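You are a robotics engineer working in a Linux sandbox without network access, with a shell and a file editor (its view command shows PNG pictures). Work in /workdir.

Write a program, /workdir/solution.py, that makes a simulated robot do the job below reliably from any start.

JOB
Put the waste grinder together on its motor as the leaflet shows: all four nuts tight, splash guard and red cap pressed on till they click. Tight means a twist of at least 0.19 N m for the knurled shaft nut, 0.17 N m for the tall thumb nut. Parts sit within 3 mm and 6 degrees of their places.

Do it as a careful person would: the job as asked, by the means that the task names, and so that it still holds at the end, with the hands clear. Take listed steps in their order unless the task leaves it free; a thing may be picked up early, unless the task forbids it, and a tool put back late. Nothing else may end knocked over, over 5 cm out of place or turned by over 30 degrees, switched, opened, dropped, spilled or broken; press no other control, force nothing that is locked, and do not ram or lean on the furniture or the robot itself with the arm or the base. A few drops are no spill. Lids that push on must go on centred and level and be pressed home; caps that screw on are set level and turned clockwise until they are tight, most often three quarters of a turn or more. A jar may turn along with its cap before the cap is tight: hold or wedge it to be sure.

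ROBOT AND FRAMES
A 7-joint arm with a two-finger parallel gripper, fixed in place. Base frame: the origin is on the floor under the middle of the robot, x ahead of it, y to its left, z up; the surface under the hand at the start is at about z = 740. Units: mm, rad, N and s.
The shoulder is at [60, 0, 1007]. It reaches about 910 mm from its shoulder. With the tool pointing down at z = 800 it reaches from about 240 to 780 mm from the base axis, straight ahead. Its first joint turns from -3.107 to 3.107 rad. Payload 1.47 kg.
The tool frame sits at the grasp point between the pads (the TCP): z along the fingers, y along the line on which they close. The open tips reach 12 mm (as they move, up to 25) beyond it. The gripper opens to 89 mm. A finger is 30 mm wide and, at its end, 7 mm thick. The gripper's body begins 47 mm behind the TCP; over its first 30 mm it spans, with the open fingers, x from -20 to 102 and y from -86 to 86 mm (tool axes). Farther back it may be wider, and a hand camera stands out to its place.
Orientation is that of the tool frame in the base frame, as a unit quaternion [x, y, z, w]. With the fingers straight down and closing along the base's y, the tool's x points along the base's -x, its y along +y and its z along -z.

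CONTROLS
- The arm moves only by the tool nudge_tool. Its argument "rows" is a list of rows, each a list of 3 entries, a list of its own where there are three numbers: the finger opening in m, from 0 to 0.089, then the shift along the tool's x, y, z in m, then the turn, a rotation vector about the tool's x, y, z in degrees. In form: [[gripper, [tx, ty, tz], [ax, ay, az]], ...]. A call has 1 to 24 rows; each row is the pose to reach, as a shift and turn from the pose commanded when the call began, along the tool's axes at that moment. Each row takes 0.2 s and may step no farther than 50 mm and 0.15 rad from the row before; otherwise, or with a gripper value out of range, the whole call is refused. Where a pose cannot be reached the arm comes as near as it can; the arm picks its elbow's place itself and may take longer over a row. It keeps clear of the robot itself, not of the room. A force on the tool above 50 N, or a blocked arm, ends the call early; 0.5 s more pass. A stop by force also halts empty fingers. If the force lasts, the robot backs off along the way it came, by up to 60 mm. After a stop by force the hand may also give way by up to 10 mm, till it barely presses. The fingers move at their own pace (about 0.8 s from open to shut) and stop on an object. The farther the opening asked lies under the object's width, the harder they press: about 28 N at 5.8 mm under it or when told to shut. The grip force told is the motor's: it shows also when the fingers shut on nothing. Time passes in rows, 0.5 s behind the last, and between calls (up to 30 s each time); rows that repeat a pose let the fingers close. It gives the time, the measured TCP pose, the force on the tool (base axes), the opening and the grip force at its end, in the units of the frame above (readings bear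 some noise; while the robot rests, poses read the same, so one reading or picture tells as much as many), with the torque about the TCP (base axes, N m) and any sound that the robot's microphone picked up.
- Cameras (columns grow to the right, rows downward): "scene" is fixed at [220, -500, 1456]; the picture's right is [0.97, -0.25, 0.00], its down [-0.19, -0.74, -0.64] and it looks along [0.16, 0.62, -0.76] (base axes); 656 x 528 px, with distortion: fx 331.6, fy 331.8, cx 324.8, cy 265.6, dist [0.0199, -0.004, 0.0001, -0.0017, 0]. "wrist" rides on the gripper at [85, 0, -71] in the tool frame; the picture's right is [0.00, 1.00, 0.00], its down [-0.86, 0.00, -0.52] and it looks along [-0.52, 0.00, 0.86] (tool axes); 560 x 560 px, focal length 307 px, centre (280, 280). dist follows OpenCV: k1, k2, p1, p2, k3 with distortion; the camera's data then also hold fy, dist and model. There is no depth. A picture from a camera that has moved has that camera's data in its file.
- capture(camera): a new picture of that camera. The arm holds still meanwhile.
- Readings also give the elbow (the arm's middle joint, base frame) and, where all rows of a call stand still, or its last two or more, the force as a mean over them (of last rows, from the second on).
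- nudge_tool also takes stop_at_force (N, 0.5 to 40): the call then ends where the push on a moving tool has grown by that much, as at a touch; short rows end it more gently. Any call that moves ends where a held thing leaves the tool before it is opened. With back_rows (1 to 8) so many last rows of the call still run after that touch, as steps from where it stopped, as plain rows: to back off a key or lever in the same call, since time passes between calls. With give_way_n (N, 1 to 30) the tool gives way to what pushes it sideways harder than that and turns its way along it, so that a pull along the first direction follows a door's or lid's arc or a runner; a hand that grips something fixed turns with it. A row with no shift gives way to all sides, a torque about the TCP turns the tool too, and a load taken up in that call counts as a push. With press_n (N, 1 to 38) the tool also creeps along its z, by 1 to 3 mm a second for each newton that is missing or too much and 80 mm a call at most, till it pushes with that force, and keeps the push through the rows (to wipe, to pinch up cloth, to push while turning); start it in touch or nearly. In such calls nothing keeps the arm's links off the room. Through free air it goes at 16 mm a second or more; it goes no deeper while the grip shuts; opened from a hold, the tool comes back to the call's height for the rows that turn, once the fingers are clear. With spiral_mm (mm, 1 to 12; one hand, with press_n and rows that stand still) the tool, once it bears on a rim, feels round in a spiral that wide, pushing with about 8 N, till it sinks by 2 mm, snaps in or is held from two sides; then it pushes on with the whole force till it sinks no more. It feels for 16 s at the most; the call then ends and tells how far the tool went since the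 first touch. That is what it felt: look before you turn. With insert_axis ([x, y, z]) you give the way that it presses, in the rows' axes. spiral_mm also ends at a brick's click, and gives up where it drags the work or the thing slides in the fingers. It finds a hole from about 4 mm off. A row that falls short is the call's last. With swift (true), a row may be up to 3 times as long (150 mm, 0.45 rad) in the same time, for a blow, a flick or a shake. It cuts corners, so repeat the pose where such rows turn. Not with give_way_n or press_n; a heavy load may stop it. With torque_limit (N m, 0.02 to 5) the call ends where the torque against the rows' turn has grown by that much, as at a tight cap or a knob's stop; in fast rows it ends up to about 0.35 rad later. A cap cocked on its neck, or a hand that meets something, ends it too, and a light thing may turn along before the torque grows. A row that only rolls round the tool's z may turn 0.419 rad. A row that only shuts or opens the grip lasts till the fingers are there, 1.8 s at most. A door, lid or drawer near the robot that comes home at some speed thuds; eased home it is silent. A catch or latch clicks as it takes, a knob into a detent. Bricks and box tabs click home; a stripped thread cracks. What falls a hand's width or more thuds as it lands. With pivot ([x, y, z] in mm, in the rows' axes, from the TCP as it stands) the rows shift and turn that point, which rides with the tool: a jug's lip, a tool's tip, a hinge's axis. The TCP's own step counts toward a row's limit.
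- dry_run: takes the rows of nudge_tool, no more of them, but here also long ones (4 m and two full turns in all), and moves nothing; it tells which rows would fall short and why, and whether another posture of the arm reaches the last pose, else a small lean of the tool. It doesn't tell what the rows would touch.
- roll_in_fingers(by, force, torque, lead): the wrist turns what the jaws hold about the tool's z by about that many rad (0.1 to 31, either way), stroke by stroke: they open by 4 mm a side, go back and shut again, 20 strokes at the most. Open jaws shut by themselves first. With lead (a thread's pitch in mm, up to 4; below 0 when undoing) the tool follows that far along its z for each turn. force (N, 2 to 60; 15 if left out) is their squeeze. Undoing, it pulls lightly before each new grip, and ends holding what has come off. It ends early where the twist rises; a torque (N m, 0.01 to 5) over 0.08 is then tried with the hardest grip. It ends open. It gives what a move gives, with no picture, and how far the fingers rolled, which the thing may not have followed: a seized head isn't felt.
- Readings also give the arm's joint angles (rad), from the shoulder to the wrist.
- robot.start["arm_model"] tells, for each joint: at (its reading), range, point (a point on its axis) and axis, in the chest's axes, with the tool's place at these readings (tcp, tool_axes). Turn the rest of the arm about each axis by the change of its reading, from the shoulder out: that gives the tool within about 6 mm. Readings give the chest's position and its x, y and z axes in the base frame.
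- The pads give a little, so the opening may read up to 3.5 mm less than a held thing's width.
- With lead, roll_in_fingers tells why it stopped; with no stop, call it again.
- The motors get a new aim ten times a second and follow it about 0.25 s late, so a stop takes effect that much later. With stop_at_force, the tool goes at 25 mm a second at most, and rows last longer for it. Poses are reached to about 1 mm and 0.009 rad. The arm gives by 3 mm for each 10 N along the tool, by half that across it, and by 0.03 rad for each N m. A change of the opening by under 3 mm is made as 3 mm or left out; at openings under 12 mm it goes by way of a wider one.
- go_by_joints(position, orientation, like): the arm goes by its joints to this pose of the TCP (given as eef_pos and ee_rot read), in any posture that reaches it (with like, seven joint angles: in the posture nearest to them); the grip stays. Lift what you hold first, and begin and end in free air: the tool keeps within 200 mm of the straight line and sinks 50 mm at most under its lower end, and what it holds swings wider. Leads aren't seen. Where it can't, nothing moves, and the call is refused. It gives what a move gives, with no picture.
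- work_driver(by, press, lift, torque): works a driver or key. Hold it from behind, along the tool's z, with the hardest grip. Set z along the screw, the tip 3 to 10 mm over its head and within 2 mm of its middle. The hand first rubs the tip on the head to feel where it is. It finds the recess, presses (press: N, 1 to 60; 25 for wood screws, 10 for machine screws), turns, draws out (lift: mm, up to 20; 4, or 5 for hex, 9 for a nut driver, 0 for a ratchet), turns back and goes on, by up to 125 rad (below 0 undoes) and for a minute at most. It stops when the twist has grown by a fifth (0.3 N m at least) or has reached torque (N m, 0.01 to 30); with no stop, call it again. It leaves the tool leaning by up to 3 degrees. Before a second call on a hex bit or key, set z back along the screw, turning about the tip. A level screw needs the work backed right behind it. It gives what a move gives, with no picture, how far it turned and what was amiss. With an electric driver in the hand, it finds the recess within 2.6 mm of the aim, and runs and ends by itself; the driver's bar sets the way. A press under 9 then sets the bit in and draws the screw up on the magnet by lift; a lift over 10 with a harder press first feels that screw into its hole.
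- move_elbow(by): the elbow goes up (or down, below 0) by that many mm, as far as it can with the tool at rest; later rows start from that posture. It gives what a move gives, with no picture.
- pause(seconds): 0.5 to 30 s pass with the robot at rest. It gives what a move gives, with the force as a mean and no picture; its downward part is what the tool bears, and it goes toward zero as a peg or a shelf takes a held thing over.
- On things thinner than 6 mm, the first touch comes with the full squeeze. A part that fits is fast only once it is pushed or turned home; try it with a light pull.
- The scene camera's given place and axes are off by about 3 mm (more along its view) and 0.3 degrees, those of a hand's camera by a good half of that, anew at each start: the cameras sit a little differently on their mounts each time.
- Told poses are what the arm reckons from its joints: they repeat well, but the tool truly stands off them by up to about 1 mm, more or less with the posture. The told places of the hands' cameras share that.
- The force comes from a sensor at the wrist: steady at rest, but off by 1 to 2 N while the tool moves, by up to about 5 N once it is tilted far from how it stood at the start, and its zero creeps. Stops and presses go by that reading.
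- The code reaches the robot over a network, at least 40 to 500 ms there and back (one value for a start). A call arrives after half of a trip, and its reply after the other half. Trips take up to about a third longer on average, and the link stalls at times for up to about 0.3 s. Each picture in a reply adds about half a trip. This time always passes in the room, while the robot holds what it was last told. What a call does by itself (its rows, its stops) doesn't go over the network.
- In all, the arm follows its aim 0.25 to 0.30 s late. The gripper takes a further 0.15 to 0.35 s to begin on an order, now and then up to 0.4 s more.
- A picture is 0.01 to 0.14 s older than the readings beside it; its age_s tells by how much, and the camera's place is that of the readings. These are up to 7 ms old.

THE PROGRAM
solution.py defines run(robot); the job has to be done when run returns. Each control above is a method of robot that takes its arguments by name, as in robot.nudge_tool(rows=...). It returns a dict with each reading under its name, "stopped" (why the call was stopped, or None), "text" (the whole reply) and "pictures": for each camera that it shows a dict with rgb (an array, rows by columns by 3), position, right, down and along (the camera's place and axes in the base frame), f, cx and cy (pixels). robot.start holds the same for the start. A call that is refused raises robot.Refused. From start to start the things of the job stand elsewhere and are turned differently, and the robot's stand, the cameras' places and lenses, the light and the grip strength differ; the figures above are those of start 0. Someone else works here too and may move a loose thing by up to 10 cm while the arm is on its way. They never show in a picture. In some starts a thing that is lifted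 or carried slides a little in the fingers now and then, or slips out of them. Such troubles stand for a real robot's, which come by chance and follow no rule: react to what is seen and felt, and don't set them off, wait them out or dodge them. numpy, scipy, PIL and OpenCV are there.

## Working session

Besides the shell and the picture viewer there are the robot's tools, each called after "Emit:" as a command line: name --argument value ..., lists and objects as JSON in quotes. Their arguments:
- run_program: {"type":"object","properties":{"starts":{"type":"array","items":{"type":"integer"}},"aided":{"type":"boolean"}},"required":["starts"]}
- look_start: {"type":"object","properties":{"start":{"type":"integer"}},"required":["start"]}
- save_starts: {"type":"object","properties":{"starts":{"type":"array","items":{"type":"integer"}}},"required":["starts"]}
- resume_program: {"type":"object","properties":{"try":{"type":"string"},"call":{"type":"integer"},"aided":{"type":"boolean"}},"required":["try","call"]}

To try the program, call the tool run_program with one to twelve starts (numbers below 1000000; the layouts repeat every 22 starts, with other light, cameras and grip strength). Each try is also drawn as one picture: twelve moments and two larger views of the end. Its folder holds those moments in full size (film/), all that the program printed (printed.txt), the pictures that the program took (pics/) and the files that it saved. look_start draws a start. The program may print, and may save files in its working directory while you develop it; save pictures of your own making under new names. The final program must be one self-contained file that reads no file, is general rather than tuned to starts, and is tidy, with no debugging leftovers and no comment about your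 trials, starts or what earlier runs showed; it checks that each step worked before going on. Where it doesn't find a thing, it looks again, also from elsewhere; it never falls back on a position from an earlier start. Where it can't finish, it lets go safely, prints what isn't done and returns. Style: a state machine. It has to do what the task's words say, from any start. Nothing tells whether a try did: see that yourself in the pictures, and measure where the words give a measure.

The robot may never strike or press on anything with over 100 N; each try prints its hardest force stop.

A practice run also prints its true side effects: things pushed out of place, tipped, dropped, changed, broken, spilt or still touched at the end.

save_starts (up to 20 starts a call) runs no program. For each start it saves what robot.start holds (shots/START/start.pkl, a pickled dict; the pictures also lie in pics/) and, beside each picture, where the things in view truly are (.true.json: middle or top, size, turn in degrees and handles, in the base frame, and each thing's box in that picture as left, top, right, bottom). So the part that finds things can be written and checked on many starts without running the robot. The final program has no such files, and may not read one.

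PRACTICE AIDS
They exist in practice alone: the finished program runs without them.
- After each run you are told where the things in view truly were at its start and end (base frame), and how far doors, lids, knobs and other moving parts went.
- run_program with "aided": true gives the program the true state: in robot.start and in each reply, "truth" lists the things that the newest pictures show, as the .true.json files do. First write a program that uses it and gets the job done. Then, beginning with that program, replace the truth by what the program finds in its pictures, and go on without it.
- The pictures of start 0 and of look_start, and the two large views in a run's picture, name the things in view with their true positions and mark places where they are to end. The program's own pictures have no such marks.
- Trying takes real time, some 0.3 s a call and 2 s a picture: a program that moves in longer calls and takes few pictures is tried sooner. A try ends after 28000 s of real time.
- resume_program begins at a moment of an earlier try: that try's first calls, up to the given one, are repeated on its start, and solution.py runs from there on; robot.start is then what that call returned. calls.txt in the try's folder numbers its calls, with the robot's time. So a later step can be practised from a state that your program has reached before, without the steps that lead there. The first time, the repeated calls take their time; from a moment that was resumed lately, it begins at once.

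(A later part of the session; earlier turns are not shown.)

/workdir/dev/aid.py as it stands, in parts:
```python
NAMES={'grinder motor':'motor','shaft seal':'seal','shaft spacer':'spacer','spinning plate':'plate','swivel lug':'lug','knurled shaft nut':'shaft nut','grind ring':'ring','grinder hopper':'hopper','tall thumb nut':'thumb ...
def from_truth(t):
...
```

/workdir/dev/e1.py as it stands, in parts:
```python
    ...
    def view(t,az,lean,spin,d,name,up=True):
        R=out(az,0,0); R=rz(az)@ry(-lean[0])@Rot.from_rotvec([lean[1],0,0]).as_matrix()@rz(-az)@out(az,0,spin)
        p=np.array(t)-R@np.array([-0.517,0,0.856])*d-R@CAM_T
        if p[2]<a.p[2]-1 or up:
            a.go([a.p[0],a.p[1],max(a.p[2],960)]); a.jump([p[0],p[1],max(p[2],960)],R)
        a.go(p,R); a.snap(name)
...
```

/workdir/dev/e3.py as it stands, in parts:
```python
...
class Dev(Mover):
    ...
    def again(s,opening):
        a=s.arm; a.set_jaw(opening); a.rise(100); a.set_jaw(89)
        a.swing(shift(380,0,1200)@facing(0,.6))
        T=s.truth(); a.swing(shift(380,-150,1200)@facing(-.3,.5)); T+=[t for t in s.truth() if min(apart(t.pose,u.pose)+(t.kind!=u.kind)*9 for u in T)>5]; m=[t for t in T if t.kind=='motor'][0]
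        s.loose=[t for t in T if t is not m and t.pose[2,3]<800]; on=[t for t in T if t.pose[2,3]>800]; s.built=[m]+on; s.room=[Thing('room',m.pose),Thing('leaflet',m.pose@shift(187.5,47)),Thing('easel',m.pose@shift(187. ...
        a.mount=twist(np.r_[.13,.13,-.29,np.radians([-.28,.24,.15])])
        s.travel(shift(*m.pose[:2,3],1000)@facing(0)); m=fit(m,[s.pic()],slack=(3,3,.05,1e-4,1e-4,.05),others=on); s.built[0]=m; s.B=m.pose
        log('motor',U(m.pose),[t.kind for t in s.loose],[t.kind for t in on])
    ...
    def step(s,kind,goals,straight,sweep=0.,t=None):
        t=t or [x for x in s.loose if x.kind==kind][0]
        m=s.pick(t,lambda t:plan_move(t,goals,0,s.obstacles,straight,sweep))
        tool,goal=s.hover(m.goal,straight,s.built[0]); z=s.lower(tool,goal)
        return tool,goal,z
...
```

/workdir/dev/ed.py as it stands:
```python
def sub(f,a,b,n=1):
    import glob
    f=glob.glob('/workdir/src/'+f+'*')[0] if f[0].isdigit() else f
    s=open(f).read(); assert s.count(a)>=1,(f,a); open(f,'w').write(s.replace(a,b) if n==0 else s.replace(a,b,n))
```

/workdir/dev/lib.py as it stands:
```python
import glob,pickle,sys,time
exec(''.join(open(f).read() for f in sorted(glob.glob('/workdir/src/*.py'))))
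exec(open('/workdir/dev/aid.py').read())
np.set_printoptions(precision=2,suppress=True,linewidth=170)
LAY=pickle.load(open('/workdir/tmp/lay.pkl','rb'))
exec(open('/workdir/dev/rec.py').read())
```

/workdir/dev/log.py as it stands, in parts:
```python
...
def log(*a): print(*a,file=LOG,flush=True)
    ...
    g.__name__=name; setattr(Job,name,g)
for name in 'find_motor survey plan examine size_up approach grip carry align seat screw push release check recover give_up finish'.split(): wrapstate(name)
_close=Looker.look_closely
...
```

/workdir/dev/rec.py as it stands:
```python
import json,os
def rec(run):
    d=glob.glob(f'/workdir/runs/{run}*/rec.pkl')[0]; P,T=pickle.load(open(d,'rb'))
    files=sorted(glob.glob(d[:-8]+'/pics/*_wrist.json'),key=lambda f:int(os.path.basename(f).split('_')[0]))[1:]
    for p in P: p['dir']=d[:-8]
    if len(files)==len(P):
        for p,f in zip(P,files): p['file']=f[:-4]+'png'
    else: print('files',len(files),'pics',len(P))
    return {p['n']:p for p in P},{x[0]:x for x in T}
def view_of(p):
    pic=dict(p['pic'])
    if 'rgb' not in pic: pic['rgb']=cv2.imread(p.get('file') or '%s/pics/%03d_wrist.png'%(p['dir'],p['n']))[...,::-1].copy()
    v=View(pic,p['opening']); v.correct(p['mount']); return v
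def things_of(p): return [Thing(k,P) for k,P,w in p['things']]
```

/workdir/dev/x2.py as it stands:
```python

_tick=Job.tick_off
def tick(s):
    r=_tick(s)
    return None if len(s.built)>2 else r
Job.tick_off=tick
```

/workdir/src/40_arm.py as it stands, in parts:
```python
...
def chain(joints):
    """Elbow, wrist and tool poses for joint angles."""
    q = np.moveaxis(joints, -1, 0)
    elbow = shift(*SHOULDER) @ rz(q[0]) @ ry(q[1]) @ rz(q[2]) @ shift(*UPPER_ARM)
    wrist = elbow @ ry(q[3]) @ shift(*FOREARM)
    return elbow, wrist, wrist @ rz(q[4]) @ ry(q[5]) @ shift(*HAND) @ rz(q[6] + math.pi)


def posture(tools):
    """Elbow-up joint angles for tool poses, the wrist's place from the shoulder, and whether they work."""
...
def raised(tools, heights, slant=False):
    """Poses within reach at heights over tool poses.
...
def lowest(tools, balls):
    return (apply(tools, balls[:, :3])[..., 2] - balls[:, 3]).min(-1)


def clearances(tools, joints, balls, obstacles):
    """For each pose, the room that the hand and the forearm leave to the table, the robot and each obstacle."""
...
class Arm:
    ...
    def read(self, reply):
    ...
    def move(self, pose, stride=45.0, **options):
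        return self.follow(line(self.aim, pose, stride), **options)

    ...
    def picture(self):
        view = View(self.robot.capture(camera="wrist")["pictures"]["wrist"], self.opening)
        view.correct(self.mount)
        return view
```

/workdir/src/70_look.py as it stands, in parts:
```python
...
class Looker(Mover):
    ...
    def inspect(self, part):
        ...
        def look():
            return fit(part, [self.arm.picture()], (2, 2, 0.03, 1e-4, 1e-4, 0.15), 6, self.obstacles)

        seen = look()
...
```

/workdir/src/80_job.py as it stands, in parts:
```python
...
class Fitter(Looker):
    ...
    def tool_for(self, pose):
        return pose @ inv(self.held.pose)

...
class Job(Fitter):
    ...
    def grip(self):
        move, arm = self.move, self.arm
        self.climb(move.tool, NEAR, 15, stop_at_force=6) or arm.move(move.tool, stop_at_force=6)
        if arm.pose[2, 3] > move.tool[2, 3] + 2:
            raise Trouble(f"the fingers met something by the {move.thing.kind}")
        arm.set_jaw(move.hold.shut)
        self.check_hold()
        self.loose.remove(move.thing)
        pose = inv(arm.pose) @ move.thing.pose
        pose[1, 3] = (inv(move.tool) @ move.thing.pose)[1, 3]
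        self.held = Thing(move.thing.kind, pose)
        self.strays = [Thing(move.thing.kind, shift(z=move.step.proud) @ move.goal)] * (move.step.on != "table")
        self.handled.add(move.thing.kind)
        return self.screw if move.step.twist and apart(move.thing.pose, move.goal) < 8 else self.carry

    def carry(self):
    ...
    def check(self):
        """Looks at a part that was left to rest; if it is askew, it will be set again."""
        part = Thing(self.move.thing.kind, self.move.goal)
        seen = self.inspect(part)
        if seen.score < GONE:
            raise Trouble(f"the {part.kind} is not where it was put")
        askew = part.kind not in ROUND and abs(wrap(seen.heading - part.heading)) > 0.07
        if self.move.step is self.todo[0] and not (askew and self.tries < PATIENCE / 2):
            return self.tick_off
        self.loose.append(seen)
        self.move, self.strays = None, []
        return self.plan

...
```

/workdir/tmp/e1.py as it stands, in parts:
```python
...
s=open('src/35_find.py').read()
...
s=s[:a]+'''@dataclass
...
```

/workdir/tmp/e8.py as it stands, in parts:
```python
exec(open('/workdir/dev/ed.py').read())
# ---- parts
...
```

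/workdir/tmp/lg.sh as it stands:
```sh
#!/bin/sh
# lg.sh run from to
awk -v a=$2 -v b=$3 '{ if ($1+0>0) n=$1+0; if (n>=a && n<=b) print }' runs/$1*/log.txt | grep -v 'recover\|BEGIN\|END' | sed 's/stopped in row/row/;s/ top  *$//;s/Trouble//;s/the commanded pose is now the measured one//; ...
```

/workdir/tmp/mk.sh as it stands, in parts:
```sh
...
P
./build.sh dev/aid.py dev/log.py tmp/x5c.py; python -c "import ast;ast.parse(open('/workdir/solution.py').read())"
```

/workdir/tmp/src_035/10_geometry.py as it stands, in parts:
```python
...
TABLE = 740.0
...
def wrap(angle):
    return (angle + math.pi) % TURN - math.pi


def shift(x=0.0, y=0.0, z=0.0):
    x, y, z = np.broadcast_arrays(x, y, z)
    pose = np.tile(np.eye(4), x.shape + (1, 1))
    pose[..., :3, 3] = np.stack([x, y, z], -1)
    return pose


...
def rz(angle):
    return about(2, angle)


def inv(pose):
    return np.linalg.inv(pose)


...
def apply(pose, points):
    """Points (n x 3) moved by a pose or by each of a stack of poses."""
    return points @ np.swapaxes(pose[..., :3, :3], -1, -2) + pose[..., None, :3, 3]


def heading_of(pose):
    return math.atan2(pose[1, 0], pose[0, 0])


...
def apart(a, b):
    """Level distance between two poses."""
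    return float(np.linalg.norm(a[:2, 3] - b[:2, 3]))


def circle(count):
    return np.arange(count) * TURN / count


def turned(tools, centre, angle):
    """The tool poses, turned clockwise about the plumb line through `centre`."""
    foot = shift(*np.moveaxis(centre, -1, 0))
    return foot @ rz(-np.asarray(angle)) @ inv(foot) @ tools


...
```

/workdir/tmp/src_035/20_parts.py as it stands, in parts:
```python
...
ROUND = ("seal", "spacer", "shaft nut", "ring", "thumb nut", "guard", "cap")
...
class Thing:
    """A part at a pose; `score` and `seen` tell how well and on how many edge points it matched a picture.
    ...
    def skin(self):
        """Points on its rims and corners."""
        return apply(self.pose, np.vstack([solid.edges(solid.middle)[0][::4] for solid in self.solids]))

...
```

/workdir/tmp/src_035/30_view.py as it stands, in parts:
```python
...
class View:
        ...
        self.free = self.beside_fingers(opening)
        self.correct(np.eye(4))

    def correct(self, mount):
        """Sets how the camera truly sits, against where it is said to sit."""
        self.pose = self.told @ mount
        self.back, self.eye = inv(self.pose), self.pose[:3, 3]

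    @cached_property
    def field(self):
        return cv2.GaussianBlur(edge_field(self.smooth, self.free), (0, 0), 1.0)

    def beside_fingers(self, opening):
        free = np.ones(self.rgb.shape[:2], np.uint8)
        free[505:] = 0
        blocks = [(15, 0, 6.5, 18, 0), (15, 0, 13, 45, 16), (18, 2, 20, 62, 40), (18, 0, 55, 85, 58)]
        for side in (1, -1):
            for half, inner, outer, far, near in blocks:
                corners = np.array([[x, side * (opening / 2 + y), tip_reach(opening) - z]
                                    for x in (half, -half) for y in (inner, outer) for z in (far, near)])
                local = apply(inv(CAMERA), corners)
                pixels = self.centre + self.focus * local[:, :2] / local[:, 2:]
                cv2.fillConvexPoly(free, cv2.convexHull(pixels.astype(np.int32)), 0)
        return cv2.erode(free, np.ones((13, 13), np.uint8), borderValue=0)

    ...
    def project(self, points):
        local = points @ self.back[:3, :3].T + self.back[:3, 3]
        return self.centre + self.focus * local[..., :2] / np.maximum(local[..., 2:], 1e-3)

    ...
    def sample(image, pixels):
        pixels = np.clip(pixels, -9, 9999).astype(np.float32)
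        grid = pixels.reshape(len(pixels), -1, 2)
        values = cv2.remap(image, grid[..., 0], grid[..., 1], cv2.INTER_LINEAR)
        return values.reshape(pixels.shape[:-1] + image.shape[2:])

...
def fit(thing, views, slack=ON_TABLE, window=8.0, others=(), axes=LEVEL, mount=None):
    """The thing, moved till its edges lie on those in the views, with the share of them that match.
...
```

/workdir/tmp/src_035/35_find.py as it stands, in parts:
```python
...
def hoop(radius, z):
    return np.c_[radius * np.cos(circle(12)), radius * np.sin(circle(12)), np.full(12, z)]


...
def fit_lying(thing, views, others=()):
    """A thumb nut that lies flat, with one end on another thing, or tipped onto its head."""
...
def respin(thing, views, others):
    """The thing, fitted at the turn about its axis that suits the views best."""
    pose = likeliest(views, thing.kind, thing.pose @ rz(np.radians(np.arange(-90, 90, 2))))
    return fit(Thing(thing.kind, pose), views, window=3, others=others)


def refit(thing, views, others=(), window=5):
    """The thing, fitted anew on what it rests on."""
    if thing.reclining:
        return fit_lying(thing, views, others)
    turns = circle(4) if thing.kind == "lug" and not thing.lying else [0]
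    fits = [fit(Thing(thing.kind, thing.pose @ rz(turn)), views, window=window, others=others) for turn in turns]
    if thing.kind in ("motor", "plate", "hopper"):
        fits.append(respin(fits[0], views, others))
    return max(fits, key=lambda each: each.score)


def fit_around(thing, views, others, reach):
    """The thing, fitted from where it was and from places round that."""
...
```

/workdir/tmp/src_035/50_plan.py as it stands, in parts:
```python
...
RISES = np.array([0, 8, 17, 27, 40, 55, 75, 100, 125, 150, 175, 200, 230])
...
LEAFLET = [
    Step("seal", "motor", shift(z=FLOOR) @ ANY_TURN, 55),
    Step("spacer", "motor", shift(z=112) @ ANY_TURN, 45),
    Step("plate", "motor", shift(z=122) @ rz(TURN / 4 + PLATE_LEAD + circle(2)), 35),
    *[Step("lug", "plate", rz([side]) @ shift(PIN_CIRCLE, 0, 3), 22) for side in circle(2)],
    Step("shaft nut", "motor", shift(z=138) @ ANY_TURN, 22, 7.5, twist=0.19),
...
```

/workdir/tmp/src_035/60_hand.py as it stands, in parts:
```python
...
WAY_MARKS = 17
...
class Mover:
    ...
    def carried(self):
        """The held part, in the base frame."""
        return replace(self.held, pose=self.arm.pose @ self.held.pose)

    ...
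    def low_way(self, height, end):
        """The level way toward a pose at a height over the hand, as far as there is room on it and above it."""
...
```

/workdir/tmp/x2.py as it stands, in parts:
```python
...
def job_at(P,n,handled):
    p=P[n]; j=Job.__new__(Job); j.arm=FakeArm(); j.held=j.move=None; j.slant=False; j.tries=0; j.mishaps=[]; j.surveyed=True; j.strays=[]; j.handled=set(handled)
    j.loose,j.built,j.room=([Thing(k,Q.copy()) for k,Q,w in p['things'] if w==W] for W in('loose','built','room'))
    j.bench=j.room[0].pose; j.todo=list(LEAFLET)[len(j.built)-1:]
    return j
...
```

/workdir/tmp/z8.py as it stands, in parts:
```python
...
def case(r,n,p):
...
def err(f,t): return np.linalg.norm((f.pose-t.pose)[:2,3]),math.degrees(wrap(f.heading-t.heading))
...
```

```bash
cd /workdir && cat tmp/u7.py; python3 tmp/u7.py 'runs/03[135]_*' | cut -c1-200; tmp/lg.sh 035_start118 330 560 | grep -v "elbow\|out of reach" | cut -c1-190 | head -50
```

```text
exec(open('/workdir/dev/lib.py').read())
import re,os
for d in sorted(glob.glob(sys.argv[1])):
    if not os.path.exists(d+'/rec.pkl'): continue
    P,T=pickle.load(open(d+'/rec.pkl','rb')); T={x[0]:x for x in T}
    L=open(d+'/log.txt').read().splitlines()
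    ev=[int(l.split()[1]) for l in L if 'left the tool' in l and l.strip().startswith('>')]
    G=[p for p in P if p['state']=='approach']
    print(d[-7:],'grips',len(G))
    for n in ev:
        g=[p for p in G if p['n']<n][-1]; x=T[n]
        if g['target'][0] in('guard','cap') and x[2][2,3]>900 and n-g['n']>8: continue
        nx=[p for p in P if p['n']>n and p['state']=='survey'][:9]
        seen={}
        for p in nx:
            for t in p['truth'] or []:
                if NAMES.get(t['name'])==g['target'][0]: seen[tuple(t['centre'])]=t.get('tilt')
        print('   ',n,g['target'][0],'from',g['target'][1][:2,3].round(),'stop at',(x[2][:3,3]-g['target'][1][:3,3]).round(),'lean %d'%math.degrees(math.acos(-g['tool'][2,2])),'now',[(list(map(int,k)),v) for k,v in seen.items()])
start47 grips 42
    187 shaft nut from [621.  34.] stop at [ 1. -2. 99.] lean 0 now [([616, 28, 748], 0)]
    387 thumb nut from [ 331. -117.] stop at [193. 149. 286.] lean 0 now [([328, 67, 750], 82), ([526, 31, 767], 0), ([260, -202, 750], 80)]
start61 grips 42
    169 lug from [479. 431.] stop at [ 0.  1. 80.] lean 0 now [([427, 480, 870], 0), ([687, 279, 746], 0)]
start66 grips 36
    446 thumb nut from [374.  77.] stop at [-22. -47. 119.] lean 22 now [([276, 98, 750], 82), ([575, 50, 888], 0), ([362, 77, 750], 82)]
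start67 grips 30
    494 thumb nut from [669. 245.] stop at [-58. -23.  79.] lean 15 now [([607, 239, 767], 180), ([513, 583, 888], 0), ([729, 278, 751], 82)]
    542 thumb nut from [744. 297.] stop at [-61.  35.  58.] lean 13 now [([607, 239, 767], 180), ([513, 583, 888], 0), ([755, 463, 751], 82)]
start68 grips 34
start71 grips 38
    102 plate from [672. 314.] stop at [ 2.  1. 62.] lean 0 now [([675, 315, 748], 0)]
start73 grips 32
start76 grips 38
    446 thumb nut from [572.  57.] stop at [45. -7. 72.] lean 0 now [([592, 63, 750], 82), ([477, 407, 888], 0), ([350, 227, 751], 82)]
start84 grips 34
start85 grips 32
start87 grips 45
    129 lug from [436. 111.] stop at [ -2.   4. 104.] lean 3 now [([542, 187, 870], 0), ([436, 112, 746], 0)]
    159 lug from [435. 108.] stop at [ 60. -85. 212.] lean 8 now [([542, 187, 870], 0), ([520, -3, 745], 180)]
    503 thumb nut from [ 379. -116.] stop at [101. 118. 287.] lean 0 now [([702, 101, 751], 82), ([478, 2, 767], 0), ([625, 150, 888], 0)]
start92 grips 41
tart100 grips 62
    487 thumb nut from [382. 150.] stop at [ -7. 134.  99.] lean 0 now [([381, 257, 767], 0), ([141, 436, 750], 82), ([371, 513, 888], 0)]
    799 cap from [148. 535.] stop at [ 19.  -9. 264.] lean 0 now [([168, 472, 749], 180)]
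    828 cap from [166. 471.] stop at [ 2.  2. 45.] lean 44 now [([137, 411, 749], 180)]
    1051 cap from [468. 250.] stop at [ 9. -1. 44.] lean 27 now [([447, 199, 749], 0)]
tart101 grips 38
tart102 grips 36
tart103 grips 40
tart104 grips 32
tart108 grips 34
start67 grips 36
    138 plate from [568. 371.] stop at [ -9.  23. 197.] lean 0 now [([556, 397, 748], 0)]
    231 shaft nut from [398. 396.] stop at [ 12.  21. 100.] lean 0 now [([361, 400, 748], 180)]
    485 shaft nut from [362. 400.] stop at [ 0. -1. 73.] lean 16 now [([351, 399, 748], 180)]
start88 grips 44
start94 grips 34
    282 thumb nut from [442. 144.] stop at [ 33.  33. 161.] lean 0 now [([495, 32, 750], 82), ([492, 207, 750], 82), ([382, -181, 750], 82)]
start96 grips 34
start97 grips 32
start99 grips 43
    309 thumb nut from [242. 548.] stop at [  4. -51.  58.] lean 23 now [([233, 522, 750], 82), ([586, 248, 750], 82), ([362, 337, 751], 82)]
    547 thumb nut from [463. 286.] stop at [-117.  314.  197.] lean 0 now [([233, 522, 750], 82), ([347, 600, 894], 0), ([480, 615, 888], 0)]
    579 thumb nut from [347. 600.] stop at [-17. -41. 205.] lean 0 now [([233, 522, 750], 82), ([329, 562, 894], 0), ([451, 619, 888], 0)]
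tart109 grips 36
tart110 grips 34
tart111 grips 40
    337 thumb nut from [327. 449.] stop at [-12. -41. 244.] lean 23 now [([644, 243, 750], 82), ([382, 419, 750], 82), ([729, 278, 751], 82)]
tart112 grips 38
tart113 grips 34
tart114 grips 17
tart115 grips 36
tart116 grips 38
tart117 grips 40
tart118 grips 32
    507 thumb nut from [275. -22.] stop at [ 39.  25. 195.] lean 0 now [([918, 214, 10], 82), ([575, 0, 888], 0), ([479, -176, 750], 82)]
tart119 grips 12
    304 lug from [373. 466.] stop at [-1.  1. 81.] lean 0 now [([375, 456, 872], 90), ([321, 516, 870], 0)]
tart120 grips 36
 330 grip open 4.8 sq 27.2 
 339 align ERR[1.2 -0.6 9.7] tilt4 | base 0.50/424 [0.4 -0.2 0.3] ERR[0.4 -0.4 -0.0] yaw0.1 
 341 seat n2 over 5.8 dxy [0.9 0.3] F [-1.2 -0.1 -1.3] 
 345 check 0.54/213 [0.7 -0.3 0 ] ERR[-1.6 0.6 -0.0] 
 346 plan == hopper -> motor cost 2.4 lean 0 j7 -0.4 
 346 approach 0.58/857 off 0.0 ERR[-1.0 0.0 -0.2] yaw0.1
 351 grip open 80.0 sq 27.8 
 360 align ERR[-0.3 -0.6 2.8] tilt1 yaw-4.1 | base 0.48/285 [-0.3 0 -0.3] ERR[-0.3 -0.4 -0.0] yaw-0.5 
 > 364 the tool went since the first touch: [-2.2, 0.8, -23.2] | row 2: it sank and bears again, or is held from two sides; 
 362 seat n5 over 2.5 dxy [-1. 0.8] F [-1. -0.3 -1.6] 
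 369 check 0.52/836 [-0.9 0.6 0.1] ERR[0.7 -2.1 -0.3] yaw-10.2 
 370 plan == thumb nut -> holder cost 7.7 lean 22 j7 -2.6 (6s)
 370 size_up 0.68/222 [0 0 0] ERR[-1.0 0.1 -0.0] yaw-0.2 
 373 approach 0.66/220 off 12.4 ERR[-1.2 -1.0 -0.4] tilt82
 379 grip open 24.3 sq 27.5 
 389 align ERR[-0.1 -0.1 1.3] | base 0.44/242 [-1.6 -2. 1. ] ERR[1.0 -1.6 -0.0] yaw0.9 
 391 seat n1 over 0.3 dxy [0.3 0.1] F [-1.2 -0.3 0.7] 
 394 check 0.52/88 [-1.2 0.7 0 ] ERR[0.0 0.2 0.3] 
 395 plan == thumb nut -> motor cost 2.4 lean 0 j7 0.1 
 395 approach 0.51/92 off 2.4 ERR[-1.2 0.6 0.3]
 401 grip open 24.3 sq 27.6 
 411 align ERR[-0.9 -0.2 0.1] | base 0.51/257 [-0.3 0.2 -0.1] ERR[-0.3 -0.1 -0.0] yaw-0.2 
 413 seat n1 over -0.3 dxy [0.5 -0.3] F [-1.3 -0.2 0.5] 
 > 483 row 6: the torque grew by the amount asked; 
 tighten 0.33 turns 5.99 range -1.4 0.8 Mz [0.04 0.1 0.3 0.29 0.19 0.31 0.37] F [2.3 -0.1 0.1] maxF 4
 494 plan == thumb nut -> holder cost 7.8 lean 0 j7 -0.6 
 494 size_up 0.62/201 [0 0 0] ERR[-1.3 -0.3 -0.0] yaw-0.1 
 498 approach 0.55/204 off 7.4 ERR[-1.9 -0.9 1.1] tilt82 top thu35 
 504 grip open 24.8 sq 27.9 
 > 507 heard: thud | row 8: the held thing left the tool; 
 507 carry TROUBLE ('stopped while lifting: row 8: the held thing left the tool; ') open 0.0 sq 19.3 F [-1. -0.2 -0.2]
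 > 508 heard: thud, thud
 motor 0.46 fits 1 [0 0 0] 1s
 motor 0.46 fits 19 [0 0 0] 2s
 509 survey gua52 hol55 thu59 cap54 lack ['thumb nut'] (17s)
 547 plan == thumb nut -> table cost -7.5 lean -6 j7 1.3 (10s)
 547 approach 0.52/240 off 4.3 ERR[-0.4 0.9 2.5] tilt82 top thu16 thu21 thu31 thu33 thu29 thu31 thu4 thu3 thu38 
 552 grip open 24.8 sq 27.7 
```

```bash
cd /workdir && cat > tmp/z10.py <<'EOF'
# how far the low way went in recorded carries, and why it ended
sys_argv=__import__('sys').argv; pat=sys_argv[1]; del sys_argv[1:]
exec(open('/workdir/tmp/x2.py').read())
import collections
why=collections.Counter(); hs=[]
for d in sorted(glob.glob(pat)):
    if not os.path.exists(d+'/rec.pkl'): continue
    r=os.path.basename(d); P,T=rec(r); ns=sorted(P); out=[]
    for k,n in enumerate(ns):
        p=P[n]
        if p['state']!='approach' or P[ns[k-1]]['state']!='approach' or n-ns[k-1]>3: continue
        kind,pose,goal,on=p['target']
        g=[m for m in range(n+2,n+6) if m in T and T[m][7]>3]
        if not g: continue
        x=T[g[0]]; j=job_at(P,n,()); j.loose=[t for t in j.loose if apart(t.pose,pose)>1e-3]
        j.arm.aim=j.arm.pose=x[2]; j.arm.opening=x[6]; j.arm.joints=x[8]; j.held=Thing(kind,inv(x[2])@pose)
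        if j.carried().skin[:,2].min()>TABLE+20: continue
        drop=24 if on=='holder' else 20 if on=='table' else [s.drop for s in LEAFLET if s.kind==kind][0]
        end=raised(j.tool_for(goal),drop)
        ways={low:j.low_way(low,end) for low in (30,50,70)}
        low=max(ways,key=lambda low: len(ways[low]) - low / 25 + 9 * (len(ways[low]) == WAY_MARKS)); L=len(ways[low])
        D=np.linalg.norm((goal-pose)[:2,3]); left=D*(1-max(L-1,0)/16)
        out.append('%s%s:%d(%d)'%(kind[:3],'>'+on[0].upper() if on in('table','holder') else '',L,left)); why[(kind,on,'none' if L<3 else 'all' if L==17 else 'part')]+=1
    print(r[-3:],*out)
for k in sorted(why): print(k,why[k])
EOF
python3 tmp/z10.py 'runs/035_*' | cut -c1-330
```

```text
109 sea:10(149) spa:4(129) pla:3(165) lug:11(84) lug>T:1(199) lug:9(90) sha:7(143) rin:7(152) hop:5(170) thu>H:17(0) thu:11(136) thu>H:17(0) thu:8(208) thu>H:3(344) thu:12(73) gua:4(201) cap:4(105)
110 sea:8(165) spa:10(147) pla:10(140) lug:3(206) lug>T:2(362) lug:10(97) sha:5(138) rin:10(152) hop:4(171) thu>H:17(0) thu:10(145) thu>H:1(255) thu:8(186) thu>H:1(297) thu:12(62) gua:3(215) cap:4(115)
111 sea:8(131) spa>T:0(354) spa:8(113) pla:3(167) lug:8(120) lug:8(158) sha:3(123) rin>T:10(165) rin:4(143) hop:4(165) thu>H:17(0) thu>H:17(0) thu:8(172) thu>H:17(0) thu:6(201) thu>T:0(61) thu>H:17(0) thu:11(64) gua:6(208) cap:3(80)
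112 sea:7(112) spa:6(130) pla:8(154) lug:8(135) lug>T:4(69) lug>T:1(73) lug:7(102) sha:4(134) rin:9(159) hop:5(161) thu>H:2(231) thu:8(172) thu>H:2(177) thu:7(182) thu>H:17(0) thu:12(72) gua:4(210) cap:4(106)
113 sea:7(116) spa:8(121) pla:5(158) lug:9(142) lug:5(116) sha:6(118) rin:8(143) hop:7(160) thu>H:17(0) thu:12(113) thu>H:2(147) thu:9(184) thu>H:17(0) thu:12(73) gua:5(208) cap:1(146)
114 thu>T:1(264) sea:7(168) spa:5(140) pla:4(149) lug:3(135) lug>T:17(0) lug:7(185)
115 sea:0(96) spa:10(116) pla:5(152) lug:6(202) lug:4(158) sha:11(126) rin>T:17(0) rin:4(167) hop:4(174) thu>H:17(0) thu:10(146) thu>H:0(107) thu:8(186) thu>H:17(0) thu:12(73) gua:3(209) cap:1(98)
116 sea:2(128) spa:6(110) pla:7(161) lug:8(114) lug:12(105) sha:7(121) rin:9(149) hop:4(177) thu>H:2(338) thu:11(135) thu>H:17(0) thu:8(208) thu>H:0(202) thu:11(63) gua:5(211) cap:3(129)
117 sea:3(151) spa:8(169) pla:10(136) lug:7(153) lug:11(104) sha:5(140) rin:6(155) hop:7(147) thu>H:1(283) thu:10(159) thu>H:17(0) thu>H:17(0) thu>H:17(0) thu:6(197) thu>H:17(0) thu:11(87) gua:5(207) cap:1(188)
118 sha>T:2(239) sea:10(115) spa:9(119) pla:8(161) lug:6(127) lug:2(195) sha>T:17(0) sha:11(121) rin:7(139) hop:6(165) thu>H:17(0) thu:10(146) thu>H:1(249) thu>T:17(0) thu>H:17(0) thu:8(207)
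119 sea:3(128) spa:8(103) pla:7(147) lug:6(128) lug:8(138)
120 sea:6(173) spa:2(140) pla:9(135) lug:5(106) lug:3(170) sha:1(139) rin:6(134) hop:5(169) thu>H:17(0) thu:11(136) thu>H:17(0) thu:8(208) thu>T:1(261) thu>H:2(443) thu:12(73) gua:0(350) cap:1(207)
('cap', 'hopper', 'none') 4
('cap', 'hopper', 'part') 5
('guard', 'hopper', 'none') 1
('guard', 'hopper', 'part') 8
('hopper', 'motor', 'part') 10
('lug', 'plate', 'none') 1
('lug', 'plate', 'part') 23
('lug', 'table', 'all') 1
('lug', 'table', 'none') 3
('lug', 'table', 'part') 1
('plate', 'motor', 'part') 12
('ring', 'motor', 'part') 10
('ring', 'table', 'all') 1
('ring', 'table', 'part') 1
('seal', 'motor', 'none') 2
('seal', 'motor', 'part') 10
('shaft nut', 'motor', 'none') 1
('shaft nut', 'motor', 'part') 9
('shaft nut', 'table', 'all') 1
('shaft nut', 'table', 'none') 1
('spacer', 'motor', 'none') 1
('spacer', 'motor', 'part') 11
('spacer', 'table', 'none') 1
('thumb nut', 'holder', 'all') 21
('thumb nut', 'holder', 'none') 11
('thumb nut', 'holder', 'part') 1
('thumb nut', 'motor', 'part') 29
('thumb nut', 'table', 'all') 1
('thumb nut', 'table', 'none') 3
```

```bash
cd /workdir && python3 - <<'EOF'
s=open('tmp/z10.py').read()
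s=s[:s.index("        ways={low")]+'''        if on not in('table','holder'): continue
        o=[]
        for low in (30,50,70,100,130):
            balls,start=j.balls(),raised(j.arm.aim,low,False)
            way=chain(np.linspace(*posture(np.array([start,end]))[0],WAY_MARKS))[2]; lows=lowest(way,balls); way=shift(z=lows[0]-lows)@way
            above=raised(way[:,None],RISES); J,_,good=posture(above); C=clearances(above,J,balls,j.obstacles); names=['table','col','mast']+[t.kind for t in j.obstacles]
            ok=good&(C.min(-1)>12); ok[:,0]&=posture(way)[2]
            if ok.all(): o.append('%d ok'%low); break
            a=np.argwhere(~ok[:,:1]); a=a[0] if len(a) else np.argwhere(~ok)[0]
            o.append('%d:%d/%d %s'%(low,*a,names[C[tuple(a)].argmin()][:4]+'%.0f'%C[tuple(a)].min() if C[tuple(a)].min()<=12 else 'reach'))
        if len(o)>3: print(r[-3:],kind,on,'|'.join(o))
'''
open('tmp/z11.py','w').write(s)
EOF
python3 tmp/z11.py 'runs/03[35]_*' | cut -c1-200
```

```text
100 lug table 30:1/0 cap11|50:3/0 moto1|70:3/0 moto6|100:3/0 moto7|130:4/0 moto-1
100 thumb nut holder 30:1/0 hopp-7|50:1/0 hopp-5|70:1/0 hopp7|100:2/0 hopp-15|130:3/0 hopp11
100 thumb nut holder 30:0/0 thum10|50:0/0 thum5|70:0/0 thum6|100:1/0 thum12|130:3/0 thum-0
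100 cap table 30:3/0 moto-7|50:3/0 moto-12|70:3/0 thum-9|100:3/0 thum-13|130:3/0 thum4
101 thumb nut table 30:3/0 moto12|50:5/0 moto11|70:5/0 moto10|100:4/0 moto11|130:5/0 moto9
101 thumb nut holder 30:5/0 moto-12|50:5/0 hopp-13|70:4/0 moto12|100:4/0 moto5|130:4/0 moto10
102 thumb nut holder 30:15/0 hold12|50:0/2 hopp10|70:0/0 hopp10|100 ok
103 thumb nut table 30:1/0 hold8|50:7/0 moto-2|70:7/0 moto-3|100:6/0 moto7|130:6/0 moto12
103 lug table 30:2/0 moto8|50:2/0 moto11|70:3/0 moto12|100 ok
103 thumb nut holder 30:3/0 hopp11|50:4/0 hopp-4|70:4/0 hopp3|100:5/0 hopp11|130:7/0 hopp10
103 thumb nut table 30:0/0 moto10|50:1/0 moto1|70:1/0 moto2|100:1/0 hopp3|130:1/0 moto11
103 thumb nut holder 30:2/0 moto1|50:2/0 moto1|70:2/0 moto-1|100:2/0 thum6|130:2/0 thum6
t67 spacer table 30:0/0 moto-3|50:0/0 moto-6|70:0/0 moto2|100:3/0 moto7|130 ok
t88 seal table 30:3/0 moto2|50:3/0 moto12|70:4/0 moto-2|100:6/0 moto0|130:7/0 moto4
t88 thumb nut holder 30:1/0 hopp3|50:1/0 hopp7|70:2/0 hopp3|100:5/0 hopp6|130 ok
t88 thumb nut holder 30:3/0 hopp10|50:4/0 hopp-8|70:4/0 hopp-2|100:4/0 hopp7|130:4/0 hopp8
t88 cap table 30:2/0 room12|50:6/0 thum-5|70:6/0 thum-6|100:6/0 thum4|130:6/0 thum7
t94 thumb nut holder 30:2/0 moto4|50:2/0 hopp3|70:2/0 hopp0|100:3/0 hopp-6|130:4/0 hopp-5
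t94 thumb nut holder 30:1/0 moto11|50:2/0 moto2|70:2/0 hopp3|100:3/0 hopp3|130:4/0 hopp-0
t94 thumb nut holder 30:1/0 hopp3|50:0/0 hopp10|70:1/0 hopp10|100:2/0 hopp10|130:1/0 hopp11
t96 thumb nut holder 30:1/0 hopp-4|50:1/0 hopp-6|70:1/0 hopp-6|100:1/0 hopp2|130:2/0 hopp10
t97 thumb nut holder 30:1/0 hopp4|50:1/0 hopp1|70:2/0 hopp-14|100:2/0 hopp-3|130:3/0 hopp4
t97 thumb nut holder 30:5/0 hopp-0|50:5/0 moto2|70:5/0 hopp4|100:5/0 hopp11|130:7/0 hopp4
t99 thumb nut table 30:6/4 hopp12|50:6/3 hopp9|70:6/0 hopp11|100:6/0 hopp11|130 ok
109 lug table 30:1/0 moto-6|50:1/0 moto3|70:1/0 moto12|100:4/0 moto9|130:6/0 moto8
109 thumb nut holder 30:3/0 hopp10|50:3/0 hopp7|70:4/0 hopp8|100 ok
110 lug table 30:2/0 moto-4|50:2/0 moto0|70:3/0 moto2|100:3/0 moto11|130:4/0 plat6
110 thumb nut holder 30:1/0 hopp1|50:1/0 hopp6|70:2/0 hopp2|100:5/0 hopp7|130 ok
110 thumb nut holder 30:1/0 hopp10|50:1/0 hopp12|70:2/0 hopp2|100:3/0 hopp8|130:3/0 hopp11
111 spacer table 30:0/0 moto-3|50:0/0 moto-6|70:0/0 moto2|100:3/0 moto7|130 ok
111 ring table 30:8/0 moto8|50:9/0 lug3|70:10/0 moto11|100:11/0 moto4|130:12/0 moto6
111 thumb nut table 30:0/0 hopp5|50:0/0 hopp9|70:1/0 hopp6|100:0/0 hopp10|130:0/0 hopp11
112 lug table 30:2/0 moto7|50:2/0 moto8|70:4/0 moto12|100 ok
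112 lug table 30:4/0 moto10|50:5/0 moto11|70:5/0 moto12|100 ok
112 thumb nut holder 30:2/0 moto7|50:2/0 hopp11|70:2/0 hopp11|100:4/0 hopp11|130:5/3 hopp11
112 thumb nut holder 30:2/0 moto2|50:2/0 hopp9|70:3/0 moto2|100:3/0 moto7|130:5/0 hopp6
113 thumb nut holder 30:1/0 hopp11|50:2/0 hopp7|70:2/0 hopp11|100 ok
114 thumb nut table 30:1/0 moto-6|50:1/0 moto10|70:2/0 moto1|100:2/0 moto11|130:6/0 moto7
115 thumb nut holder 30:16/0 hold8|50:0/2 hopp10|70:0/0 hopp10|100 ok
116 thumb nut holder 30:2/0 moto3|50:2/0 hopp3|70:2/0 hopp-0|100:3/0 hopp-9|130:4/0 hopp-6
116 thumb nut holder 30:1/0 hopp3|50:0/0 hopp11|70:1/0 hopp10|100:2/0 hopp9|130:1/0 hopp12
117 thumb nut holder 30:1/0 hopp0|50:1/0 hopp6|70:2/0 hopp10|100:4/0 hopp0|130:4/0 hopp8
118 shaft nut table 30:2/0 moto7|50:2/0 moto3|70:2/0 moto8|100:2/0 moto9|130 ok
118 thumb nut holder 30:1/0 hopp-4|50:1/0 hopp-6|70:1/0 hopp-6|100:1/0 hopp2|130:2/0 hopp10
120 thumb nut table 30:1/0 hopp-1|50:1/0 hopp5|70:2/0 hopp11|100:3/0 hopp-0|130:3/0 hopp2
120 thumb nut holder 30:2/0 thum1|50:2/0 thum9|70:4/0 thum-13|100:2/0 moto11|130:3/0 thum6
```

```bash
cd /workdir && python3 - <<'EOF'
exec(open('dev/ed.py').read())
sub('35','''    if thing.reclining:
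        return fit_lying(thing, views, others)
    turns = circle(4) if thing.kind == "lug" and not thing.lying else [0]
    fits = [fit(Thing(thing.kind, thing.pose @ rz(turn)), views, window=window, others=others) for turn in turns]
    if thing.kind in ("motor", "plate", "hopper"):
        fits.append(respin(fits[0], views, others))
    return max(fits, key=lambda each: each.score)
''','''    if thing.reclining:
        return fit_lying(thing, views, others)
    if thing.kind == "lug" and not thing.lying:
        rough = best_fit(thing, [*rz(circle(4)), shift(9) @ rz(math.pi)], views, others, window)
        return best_fit(rough, rz([0, 0.1, -0.1, 0.25, -0.25, 0.5, -0.5]), views, others, 3)
    fits = [fit(Thing(thing.kind, thing.pose), views, window=window, others=others)]
    if thing.kind in ("motor", "plate", "hopper"):
        fits.append(respin(fits[0], views, others))
    return max(fits, key=lambda each: each.score)
''')
sub('35','''def refit(thing''','''def best_fit(thing, steps, views, others, window):
    """The best of the fits that start from these steps off the thing's pose."""
    fits = [fit(Thing(thing.kind, thing.pose @ step), views, window=window, others=others) for step in steps]
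    return max(fits, key=lambda each: each.score)


def refit(thing''')
EOF
cat > tmp/z12.py <<'EOF'
exec(open('/workdir/tmp/z8.py').read().split("if __name__")[0])
E={}; t0=time.time()
for r,n,p in D:
    c=case(r,n,p)
    if not c: continue
    v,g,O,t=c; f=refit(g,[v],O,8 if p['state']=='approach' else 6); e=err(f,t); k=p['state']+(' plate' if g.pose[2,3]>800 else ' table')
    E.setdefault(k,[]).append((*e,f.score))
    if e[0]>2.2 or abs(e[1])>3.2 or f.score<.55: print(r,n,k,'guess %.1f %.0f | fit %.1f %.1f s%.2f'%(*err(g,t),*e,f.score))
for k,e in E.items(): e=np.array(e); print(k,len(e),np.median(np.abs(e),0),np.percentile(np.abs(e),95,0),e[:,2].min())
print(time.time()-t0)
EOF
python3 tmp/z12.py
```

```text
029_start59 168 approach table guess 0.9 2 | fit 0.5 -4.7 s0.72
029_start60 186 approach table guess 1.0 1 | fit 0.4 3.6 s0.68
029_start60 200 check table guess 0.2 -1 | fit 0.5 3.6 s0.69
029_start64 120 approach table guess 0.2 -1 | fit 0.4 5.9 s0.68
029_start64 134 check table guess 1.2 -4 | fit 0.8 4.2 s0.65
031_start61 212 check table guess 5.1 31 | fit 10.0 -178.3 s0.41
031_start61 218 approach table guess 4.5 24 | fit 4.8 18.7 s0.39
031_start71 201 check plate guess 1.4 -2 | fit 1.1 -176.1 s0.60
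031_start85 99 approach table guess 1.2 -4 | fit 0.5 -3.2 s0.75
031_start92 244 check plate guess 0.9 -5 | fit 0.7 -27.9 s0.68
033_start103 170 approach table guess 2.0 -1 | fit 1.1 -4.1 s0.62
033_start103 184 check table guess 0.6 3 | fit 0.9 3.8 s0.67
033_start108 137 check table guess 0.4 -2 | fit 0.6 4.1 s0.67
034_start30 38 approach table guess 1.3 1 | fit 0.5 6.4 s0.72
035_start109 184 approach table guess 1.0 3 | fit 0.8 -3.8 s0.66
035_start109 196 check table guess 2.4 3 | fit 1.4 -4.2 s0.68
035_start112 210 approach table guess 0.6 2 | fit 0.7 3.5 s0.64
035_start114 136 check plate guess 0.8 8 | fit 1.0 -112.3 s0.50
035_start114 142 approach table guess 12.2 -171 | fit 12.3 -177.4 s0.28
035_start114 156 check table guess 8.5 -180 | fit 1.0 -4.2 s0.61
approach table 121 [0.73 0.81 0.71] [1.56 3.81 0.8 ] 0.2840464776576152
check plate 105 [0.74 0.72 0.72] [1.4  2.46 0.79] 0.5015415891665316
check table 13 [1.01 3.62 0.68] [ 5.08 73.85  0.79] 0.4121397831311475
approach plate 13 [0.62 0.62 0.76] [1.09 1.26 0.79] 0.5935394738707634
48.493794679641724
```

```bash
cd /workdir && python3 - <<'EOF'
exec(open('dev/ed.py').read())
sub('35','''    if thing.kind == "lug" and not thing.lying:
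        rough = best_fit(thing, [*rz(circle(4)), shift(9) @ rz(math.pi)], views, others, window)
        return best_fit(rough, rz([0, 0.1, -0.1, 0.25, -0.25, 0.5, -0.5]), views, others, 3)
''','''    if thing.kind == "lug" and not thing.lying:
        return fit(on_brass(on_brass(thing, views, 12, math.pi), views, 3, 0.4), views, window=3, others=others)
''')
sub('35','''def best_fit(thing, steps, views, others, window):
    """The best of the fits that start from these steps off the thing's pose."""
    fits = [fit(Thing(thing.kind, thing.pose @ step), views, window=window, others=others) for step in steps]
    return max(fits, key=lambda each: each.score)
''','''def on_brass(lug, views, reach, swing):
    """The lug, shifted within `reach` and turned within `swing` till it covers the most brass in the views."""
    tail = np.array([(x, y, 0) for x in (9.5, 12.5, 15.6) for y in (-4.3, 4.3)])
    points = np.vstack([face + [0, 0, z] for face in (hoop(7, 0), tail) for z in (1, 10)])
    steps = np.linspace(-1, 1, 13)
    x, y, turn = (each.ravel() for each in np.meshgrid(reach * steps, reach * steps, swing * np.linspace(-1, 1, 25)))
    poses = lug.pose @ shift(x, y) @ rz(turn)
    placed = apply(poses, points)
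    brass = sum(view.sample(view.yellowness, view.project(placed)).sum(1) for view in views)
    return Thing(lug.kind, poses[brass.argmax()])
''')
sub('30','''    def beside_fingers(''','''    @cached_property
    def yellowness(self):
        return np.log((self.smooth[..., :2].mean(2) + 6) / (self.smooth[..., 2] + 6))

    def beside_fingers(''')
EOF
python3 tmp/z12.py
```

```text
029_start47 327 check table guess 1.2 -0 | fit 1.2 4.2 s0.69
029_start50 173 approach table guess 2.1 4 | fit 6.6 -176.7 s0.35
029_start50 189 check plate guess 1.0 1 | fit 9.0 174.9 s0.37
029_start55 188 check plate guess 0.9 6 | fit 8.6 -175.3 s0.35
029_start58 156 check plate guess 0.0 0 | fit 9.0 -174.5 s0.42
029_start59 168 approach table guess 0.9 2 | fit 0.5 -4.7 s0.72
029_start59 182 check table guess 1.1 3 | fit 1.8 -3.6 s0.67
029_start60 186 approach table guess 1.0 1 | fit 0.4 3.6 s0.68
029_start60 200 check table guess 0.2 -1 | fit 0.5 3.6 s0.70
029_start61 144 check plate guess 1.0 -0 | fit 3.9 0.9 s0.33
029_start64 114 check plate guess 0.5 2 | fit 7.9 177.2 s0.34
029_start64 134 check table guess 1.2 -4 | fit 0.8 4.6 s0.65
031_start61 117 check plate guess 1.2 7 | fit 7.8 -178.3 s0.33
031_start61 218 approach table guess 4.5 24 | fit 9.6 -168.0 s0.31
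031_start61 233 check plate guess 0.6 7 | fit 2.4 -172.2 s0.41
031_start61 239 approach plate guess 1.1 1 | fit 7.9 -171.8 s0.34
031_start61 251 check plate guess 0.3 -0 | fit 4.0 -172.8 s0.38
031_start67 149 approach table guess 2.0 -1 | fit 0.7 -3.6 s0.69
031_start68 118 check plate guess 0.6 9 | fit 9.4 -175.0 s0.36
031_start71 183 check plate guess 0.8 8 | fit 8.6 -165.1 s0.35
031_start85 99 approach table guess 1.2 -4 | fit 0.5 -3.3 s0.74
033_start101 182 check plate guess 0.8 3 | fit 8.8 174.0 s0.42
033_start103 170 approach table guess 2.0 -1 | fit 1.1 -4.1 s0.62
033_start108 102 approach table guess 1.6 -2 | fit 1.2 -6.0 s0.62
033_start108 123 approach table guess 1.4 -2 | fit 0.6 5.5 s0.60
033_start94 120 approach table guess 0.8 9 | fit 5.7 -169.1 s0.36
033_start94 137 check plate guess 1.0 -1 | fit 8.1 -176.5 s0.35
034_start30 38 approach table guess 1.3 1 | fit 0.5 6.3 s0.72
035_start109 196 check table guess 2.4 3 | fit 1.3 3.7 s0.65
035_start112 210 approach table guess 0.6 2 | fit 0.6 4.3 s0.65
035_start114 142 approach table guess 12.2 -171 | fit 0.6 4.8 s0.63
approach table 121 [0.7  0.83 0.7 ] [1.73 4.85 0.79] 0.3082524088055544
check plate 105 [0.84 0.82 0.71] [  8.53 174.78   0.78] 0.33440643381813745
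check table 13 [0.99 2.94 0.66] [1.61 4.35 0.77] 0.5787798744415913
approach plate 13 [0.7  0.64 0.71] [ 3.87 69.5   0.79] 0.3368227399846657
12.119178056716919
```

```bash
cd /workdir && python3 - <<'EOF'
exec(open('dev/ed.py').read())
sub('35','''    if thing.kind == "lug" and not thing.lying:
        return fit(on_brass(on_brass(thing, views, 12, math.pi), views, 3, 0.4), views, window=3, others=others)
    fits = [fit(Thing(thing.kind, thing.pose), views, window=window, others=others)]
''','''    fits = [fit(Thing(thing.kind, thing.pose), views, window=window, others=others)]
    if thing.kind == "lug" and not thing.lying:
        rough = on_brass(thing.pose, views, 12, math.pi)
        for pose in (rough, rough @ shift(9) @ rz(math.pi)):
            fits.append(fit(Thing(thing.kind, on_brass(pose, views, 3, 0.4)), views, window=4, others=others))
''')
sub('35','''def on_brass(lug, views, reach, swing):
    """The lug, shifted''','''def on_brass(pose, views, reach, swing):
    """A lug's pose, shifted''')
sub('35','poses = lug.pose @ shift(x, y) @ rz(turn)','poses = pose @ shift(x, y) @ rz(turn)')
sub('35','return Thing(lug.kind, poses[brass.argmax()])','return poses[brass.argmax()]')
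EOF
python3 tmp/z12.py
```

```text
029_start59 168 approach table guess 0.9 2 | fit 0.5 3.3 s0.71
029_start59 182 check table guess 1.1 3 | fit 1.8 3.3 s0.71
029_start60 186 approach table guess 1.0 1 | fit 0.4 3.6 s0.68
029_start60 200 check table guess 0.2 -1 | fit 0.5 3.6 s0.70
029_start64 134 check table guess 1.2 -4 | fit 0.8 4.7 s0.64
031_start67 149 approach table guess 2.0 -1 | fit 0.8 -3.6 s0.69
031_start68 102 approach table guess 1.5 -1 | fit 0.8 4.5 s0.69
033_start103 170 approach table guess 2.0 -1 | fit 1.1 -4.2 s0.62
033_start103 184 check table guess 0.6 3 | fit 0.9 3.8 s0.67
034_start30 38 approach table guess 1.3 1 | fit 0.5 6.3 s0.71
035_start109 196 check table guess 2.4 3 | fit 1.3 3.6 s0.66
035_start112 210 approach table guess 0.6 2 | fit 0.7 3.5 s0.64
035_start114 142 approach table guess 12.2 -171 | fit 0.6 4.9 s0.63
approach table 121 [0.69 0.8  0.7 ] [1.52 3.52 0.79] 0.5827705837629787
check plate 105 [0.76 0.67 0.72] [1.4  1.77 0.79] 0.6013411717053375
check table 13 [0.92 2.9  0.67] [1.61 4.19 0.77] 0.5750658048745524
approach plate 13 [0.51 0.62 0.77] [1.05 1.24 0.79] 0.6627922699289834
21.872374534606934
```

```bash
cd /workdir && python3 - <<'EOF'
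exec(open('dev/ed.py').read())
sub('70','''            return fit(part, [self.arm.picture()], (2, 2, 0.03, 1e-4, 1e-4, 0.15), 6, self.obstacles)
''','''            views = [self.arm.picture()]
            if part.kind in ROUND:
                return fit(part, views, (2, 2, 0.03, 1e-4, 1e-4, 0.15), 6, self.obstacles)
            return refit(part, views, self.obstacles, 6)
''')
sub('80','''        return self.screw if move.step.twist and apart(move.thing.pose, move.goal) < 8 else self.carry
''','''        if move.step.twist and apart(move.thing.pose, move.goal) < 8:
            return self.screw
        mounted = np.linalg.norm((move.goal - move.thing.pose)[:3, 3]) < 3
        return self.swivel if mounted and move.thing.kind in ("plate", "lug") else self.carry

    def swivel(self):
        """Turns a part that sits askew on its pin or shaft."""
        part, goal = self.carried(), self.move.goal
        self.arm.move(turned(self.arm.aim, part.pose[:3, 3], wrap(part.heading - heading_of(goal))))
        return self.release
''')
sub('80','''        """Looks at a part that was left to rest; if it is askew, it will be set again."""''','''        """Looks at a part that was left to rest; if it is askew or beside its seat, it will be set again."""''')
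sub('80','''        askew = part.kind not in ROUND and abs(wrap(seen.heading - part.heading)) > 0.07
''','''        askew = part.kind not in ROUND and (abs(wrap(seen.heading - part.heading)) > 0.055 or apart(seen.pose, part.pose) > 4)
''')
sub('dev/log.py','approach grip carry align','approach grip swivel carry align')
EOF
cat > tmp/z13.py <<'EOF'
exec(open('/workdir/dev/lib.py').read())
E={}
for d in sorted(glob.glob('runs/03[135]_start*')):
    if not os.path.exists(d+'/rec.pkl'): continue
    r=os.path.basename(d); P,T=rec(r)
    for n,p in P.items():
        if p['state']!='check' or p['target'][0] not in('plate','hopper') or p['target'][3]=='table': continue
        k=p['target'][0]; g=Thing(k,p['target'][2]); v=view_of(p); O=things_of(p)
        L=[t for t in p['truth'] if NAMES.get(t['name'])==k]
        if not L: continue
        t=from_truth(L[0]); f=refit(g,[v],O,6); o=fit(g,[v],(2,2,.03,1e-4,1e-4,.15),6,O)
        y=lambda a,b: math.degrees(wrap(2*(a.heading-b.heading))/2)
        e=(y(t,g),y(o,g),y(f,g),apart(f.pose,g.pose),f.score,o.score); E.setdefault(k,[]).append(e)
        if abs(e[0])>2 or abs(e[2])>2 or e[3]>2.5: print(r,n,k,np.array(e))
for k,e in E.items(): e=np.array(e); print(k,len(e),np.percentile(np.abs(e),[5,50,95],0))
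EOF
python3 tmp/z13.py
```

```text
035_start118 369 hopper [10.17  0.06  9.56  1.09  0.58  0.52]
plate 36 [[0.02 0.06 0.07 0.43 0.6  0.6 ]
 [0.16 0.23 0.22 0.73 0.69 0.69]
 [0.89 0.71 0.72 1.17 0.76 0.75]]
hopper 33 [[0.01 0.02 0.02 0.23 0.58 0.57]
 [0.14 0.17 0.18 0.77 0.65 0.64]
 [1.17 0.75 0.89 1.28 0.7  0.7 ]]
```

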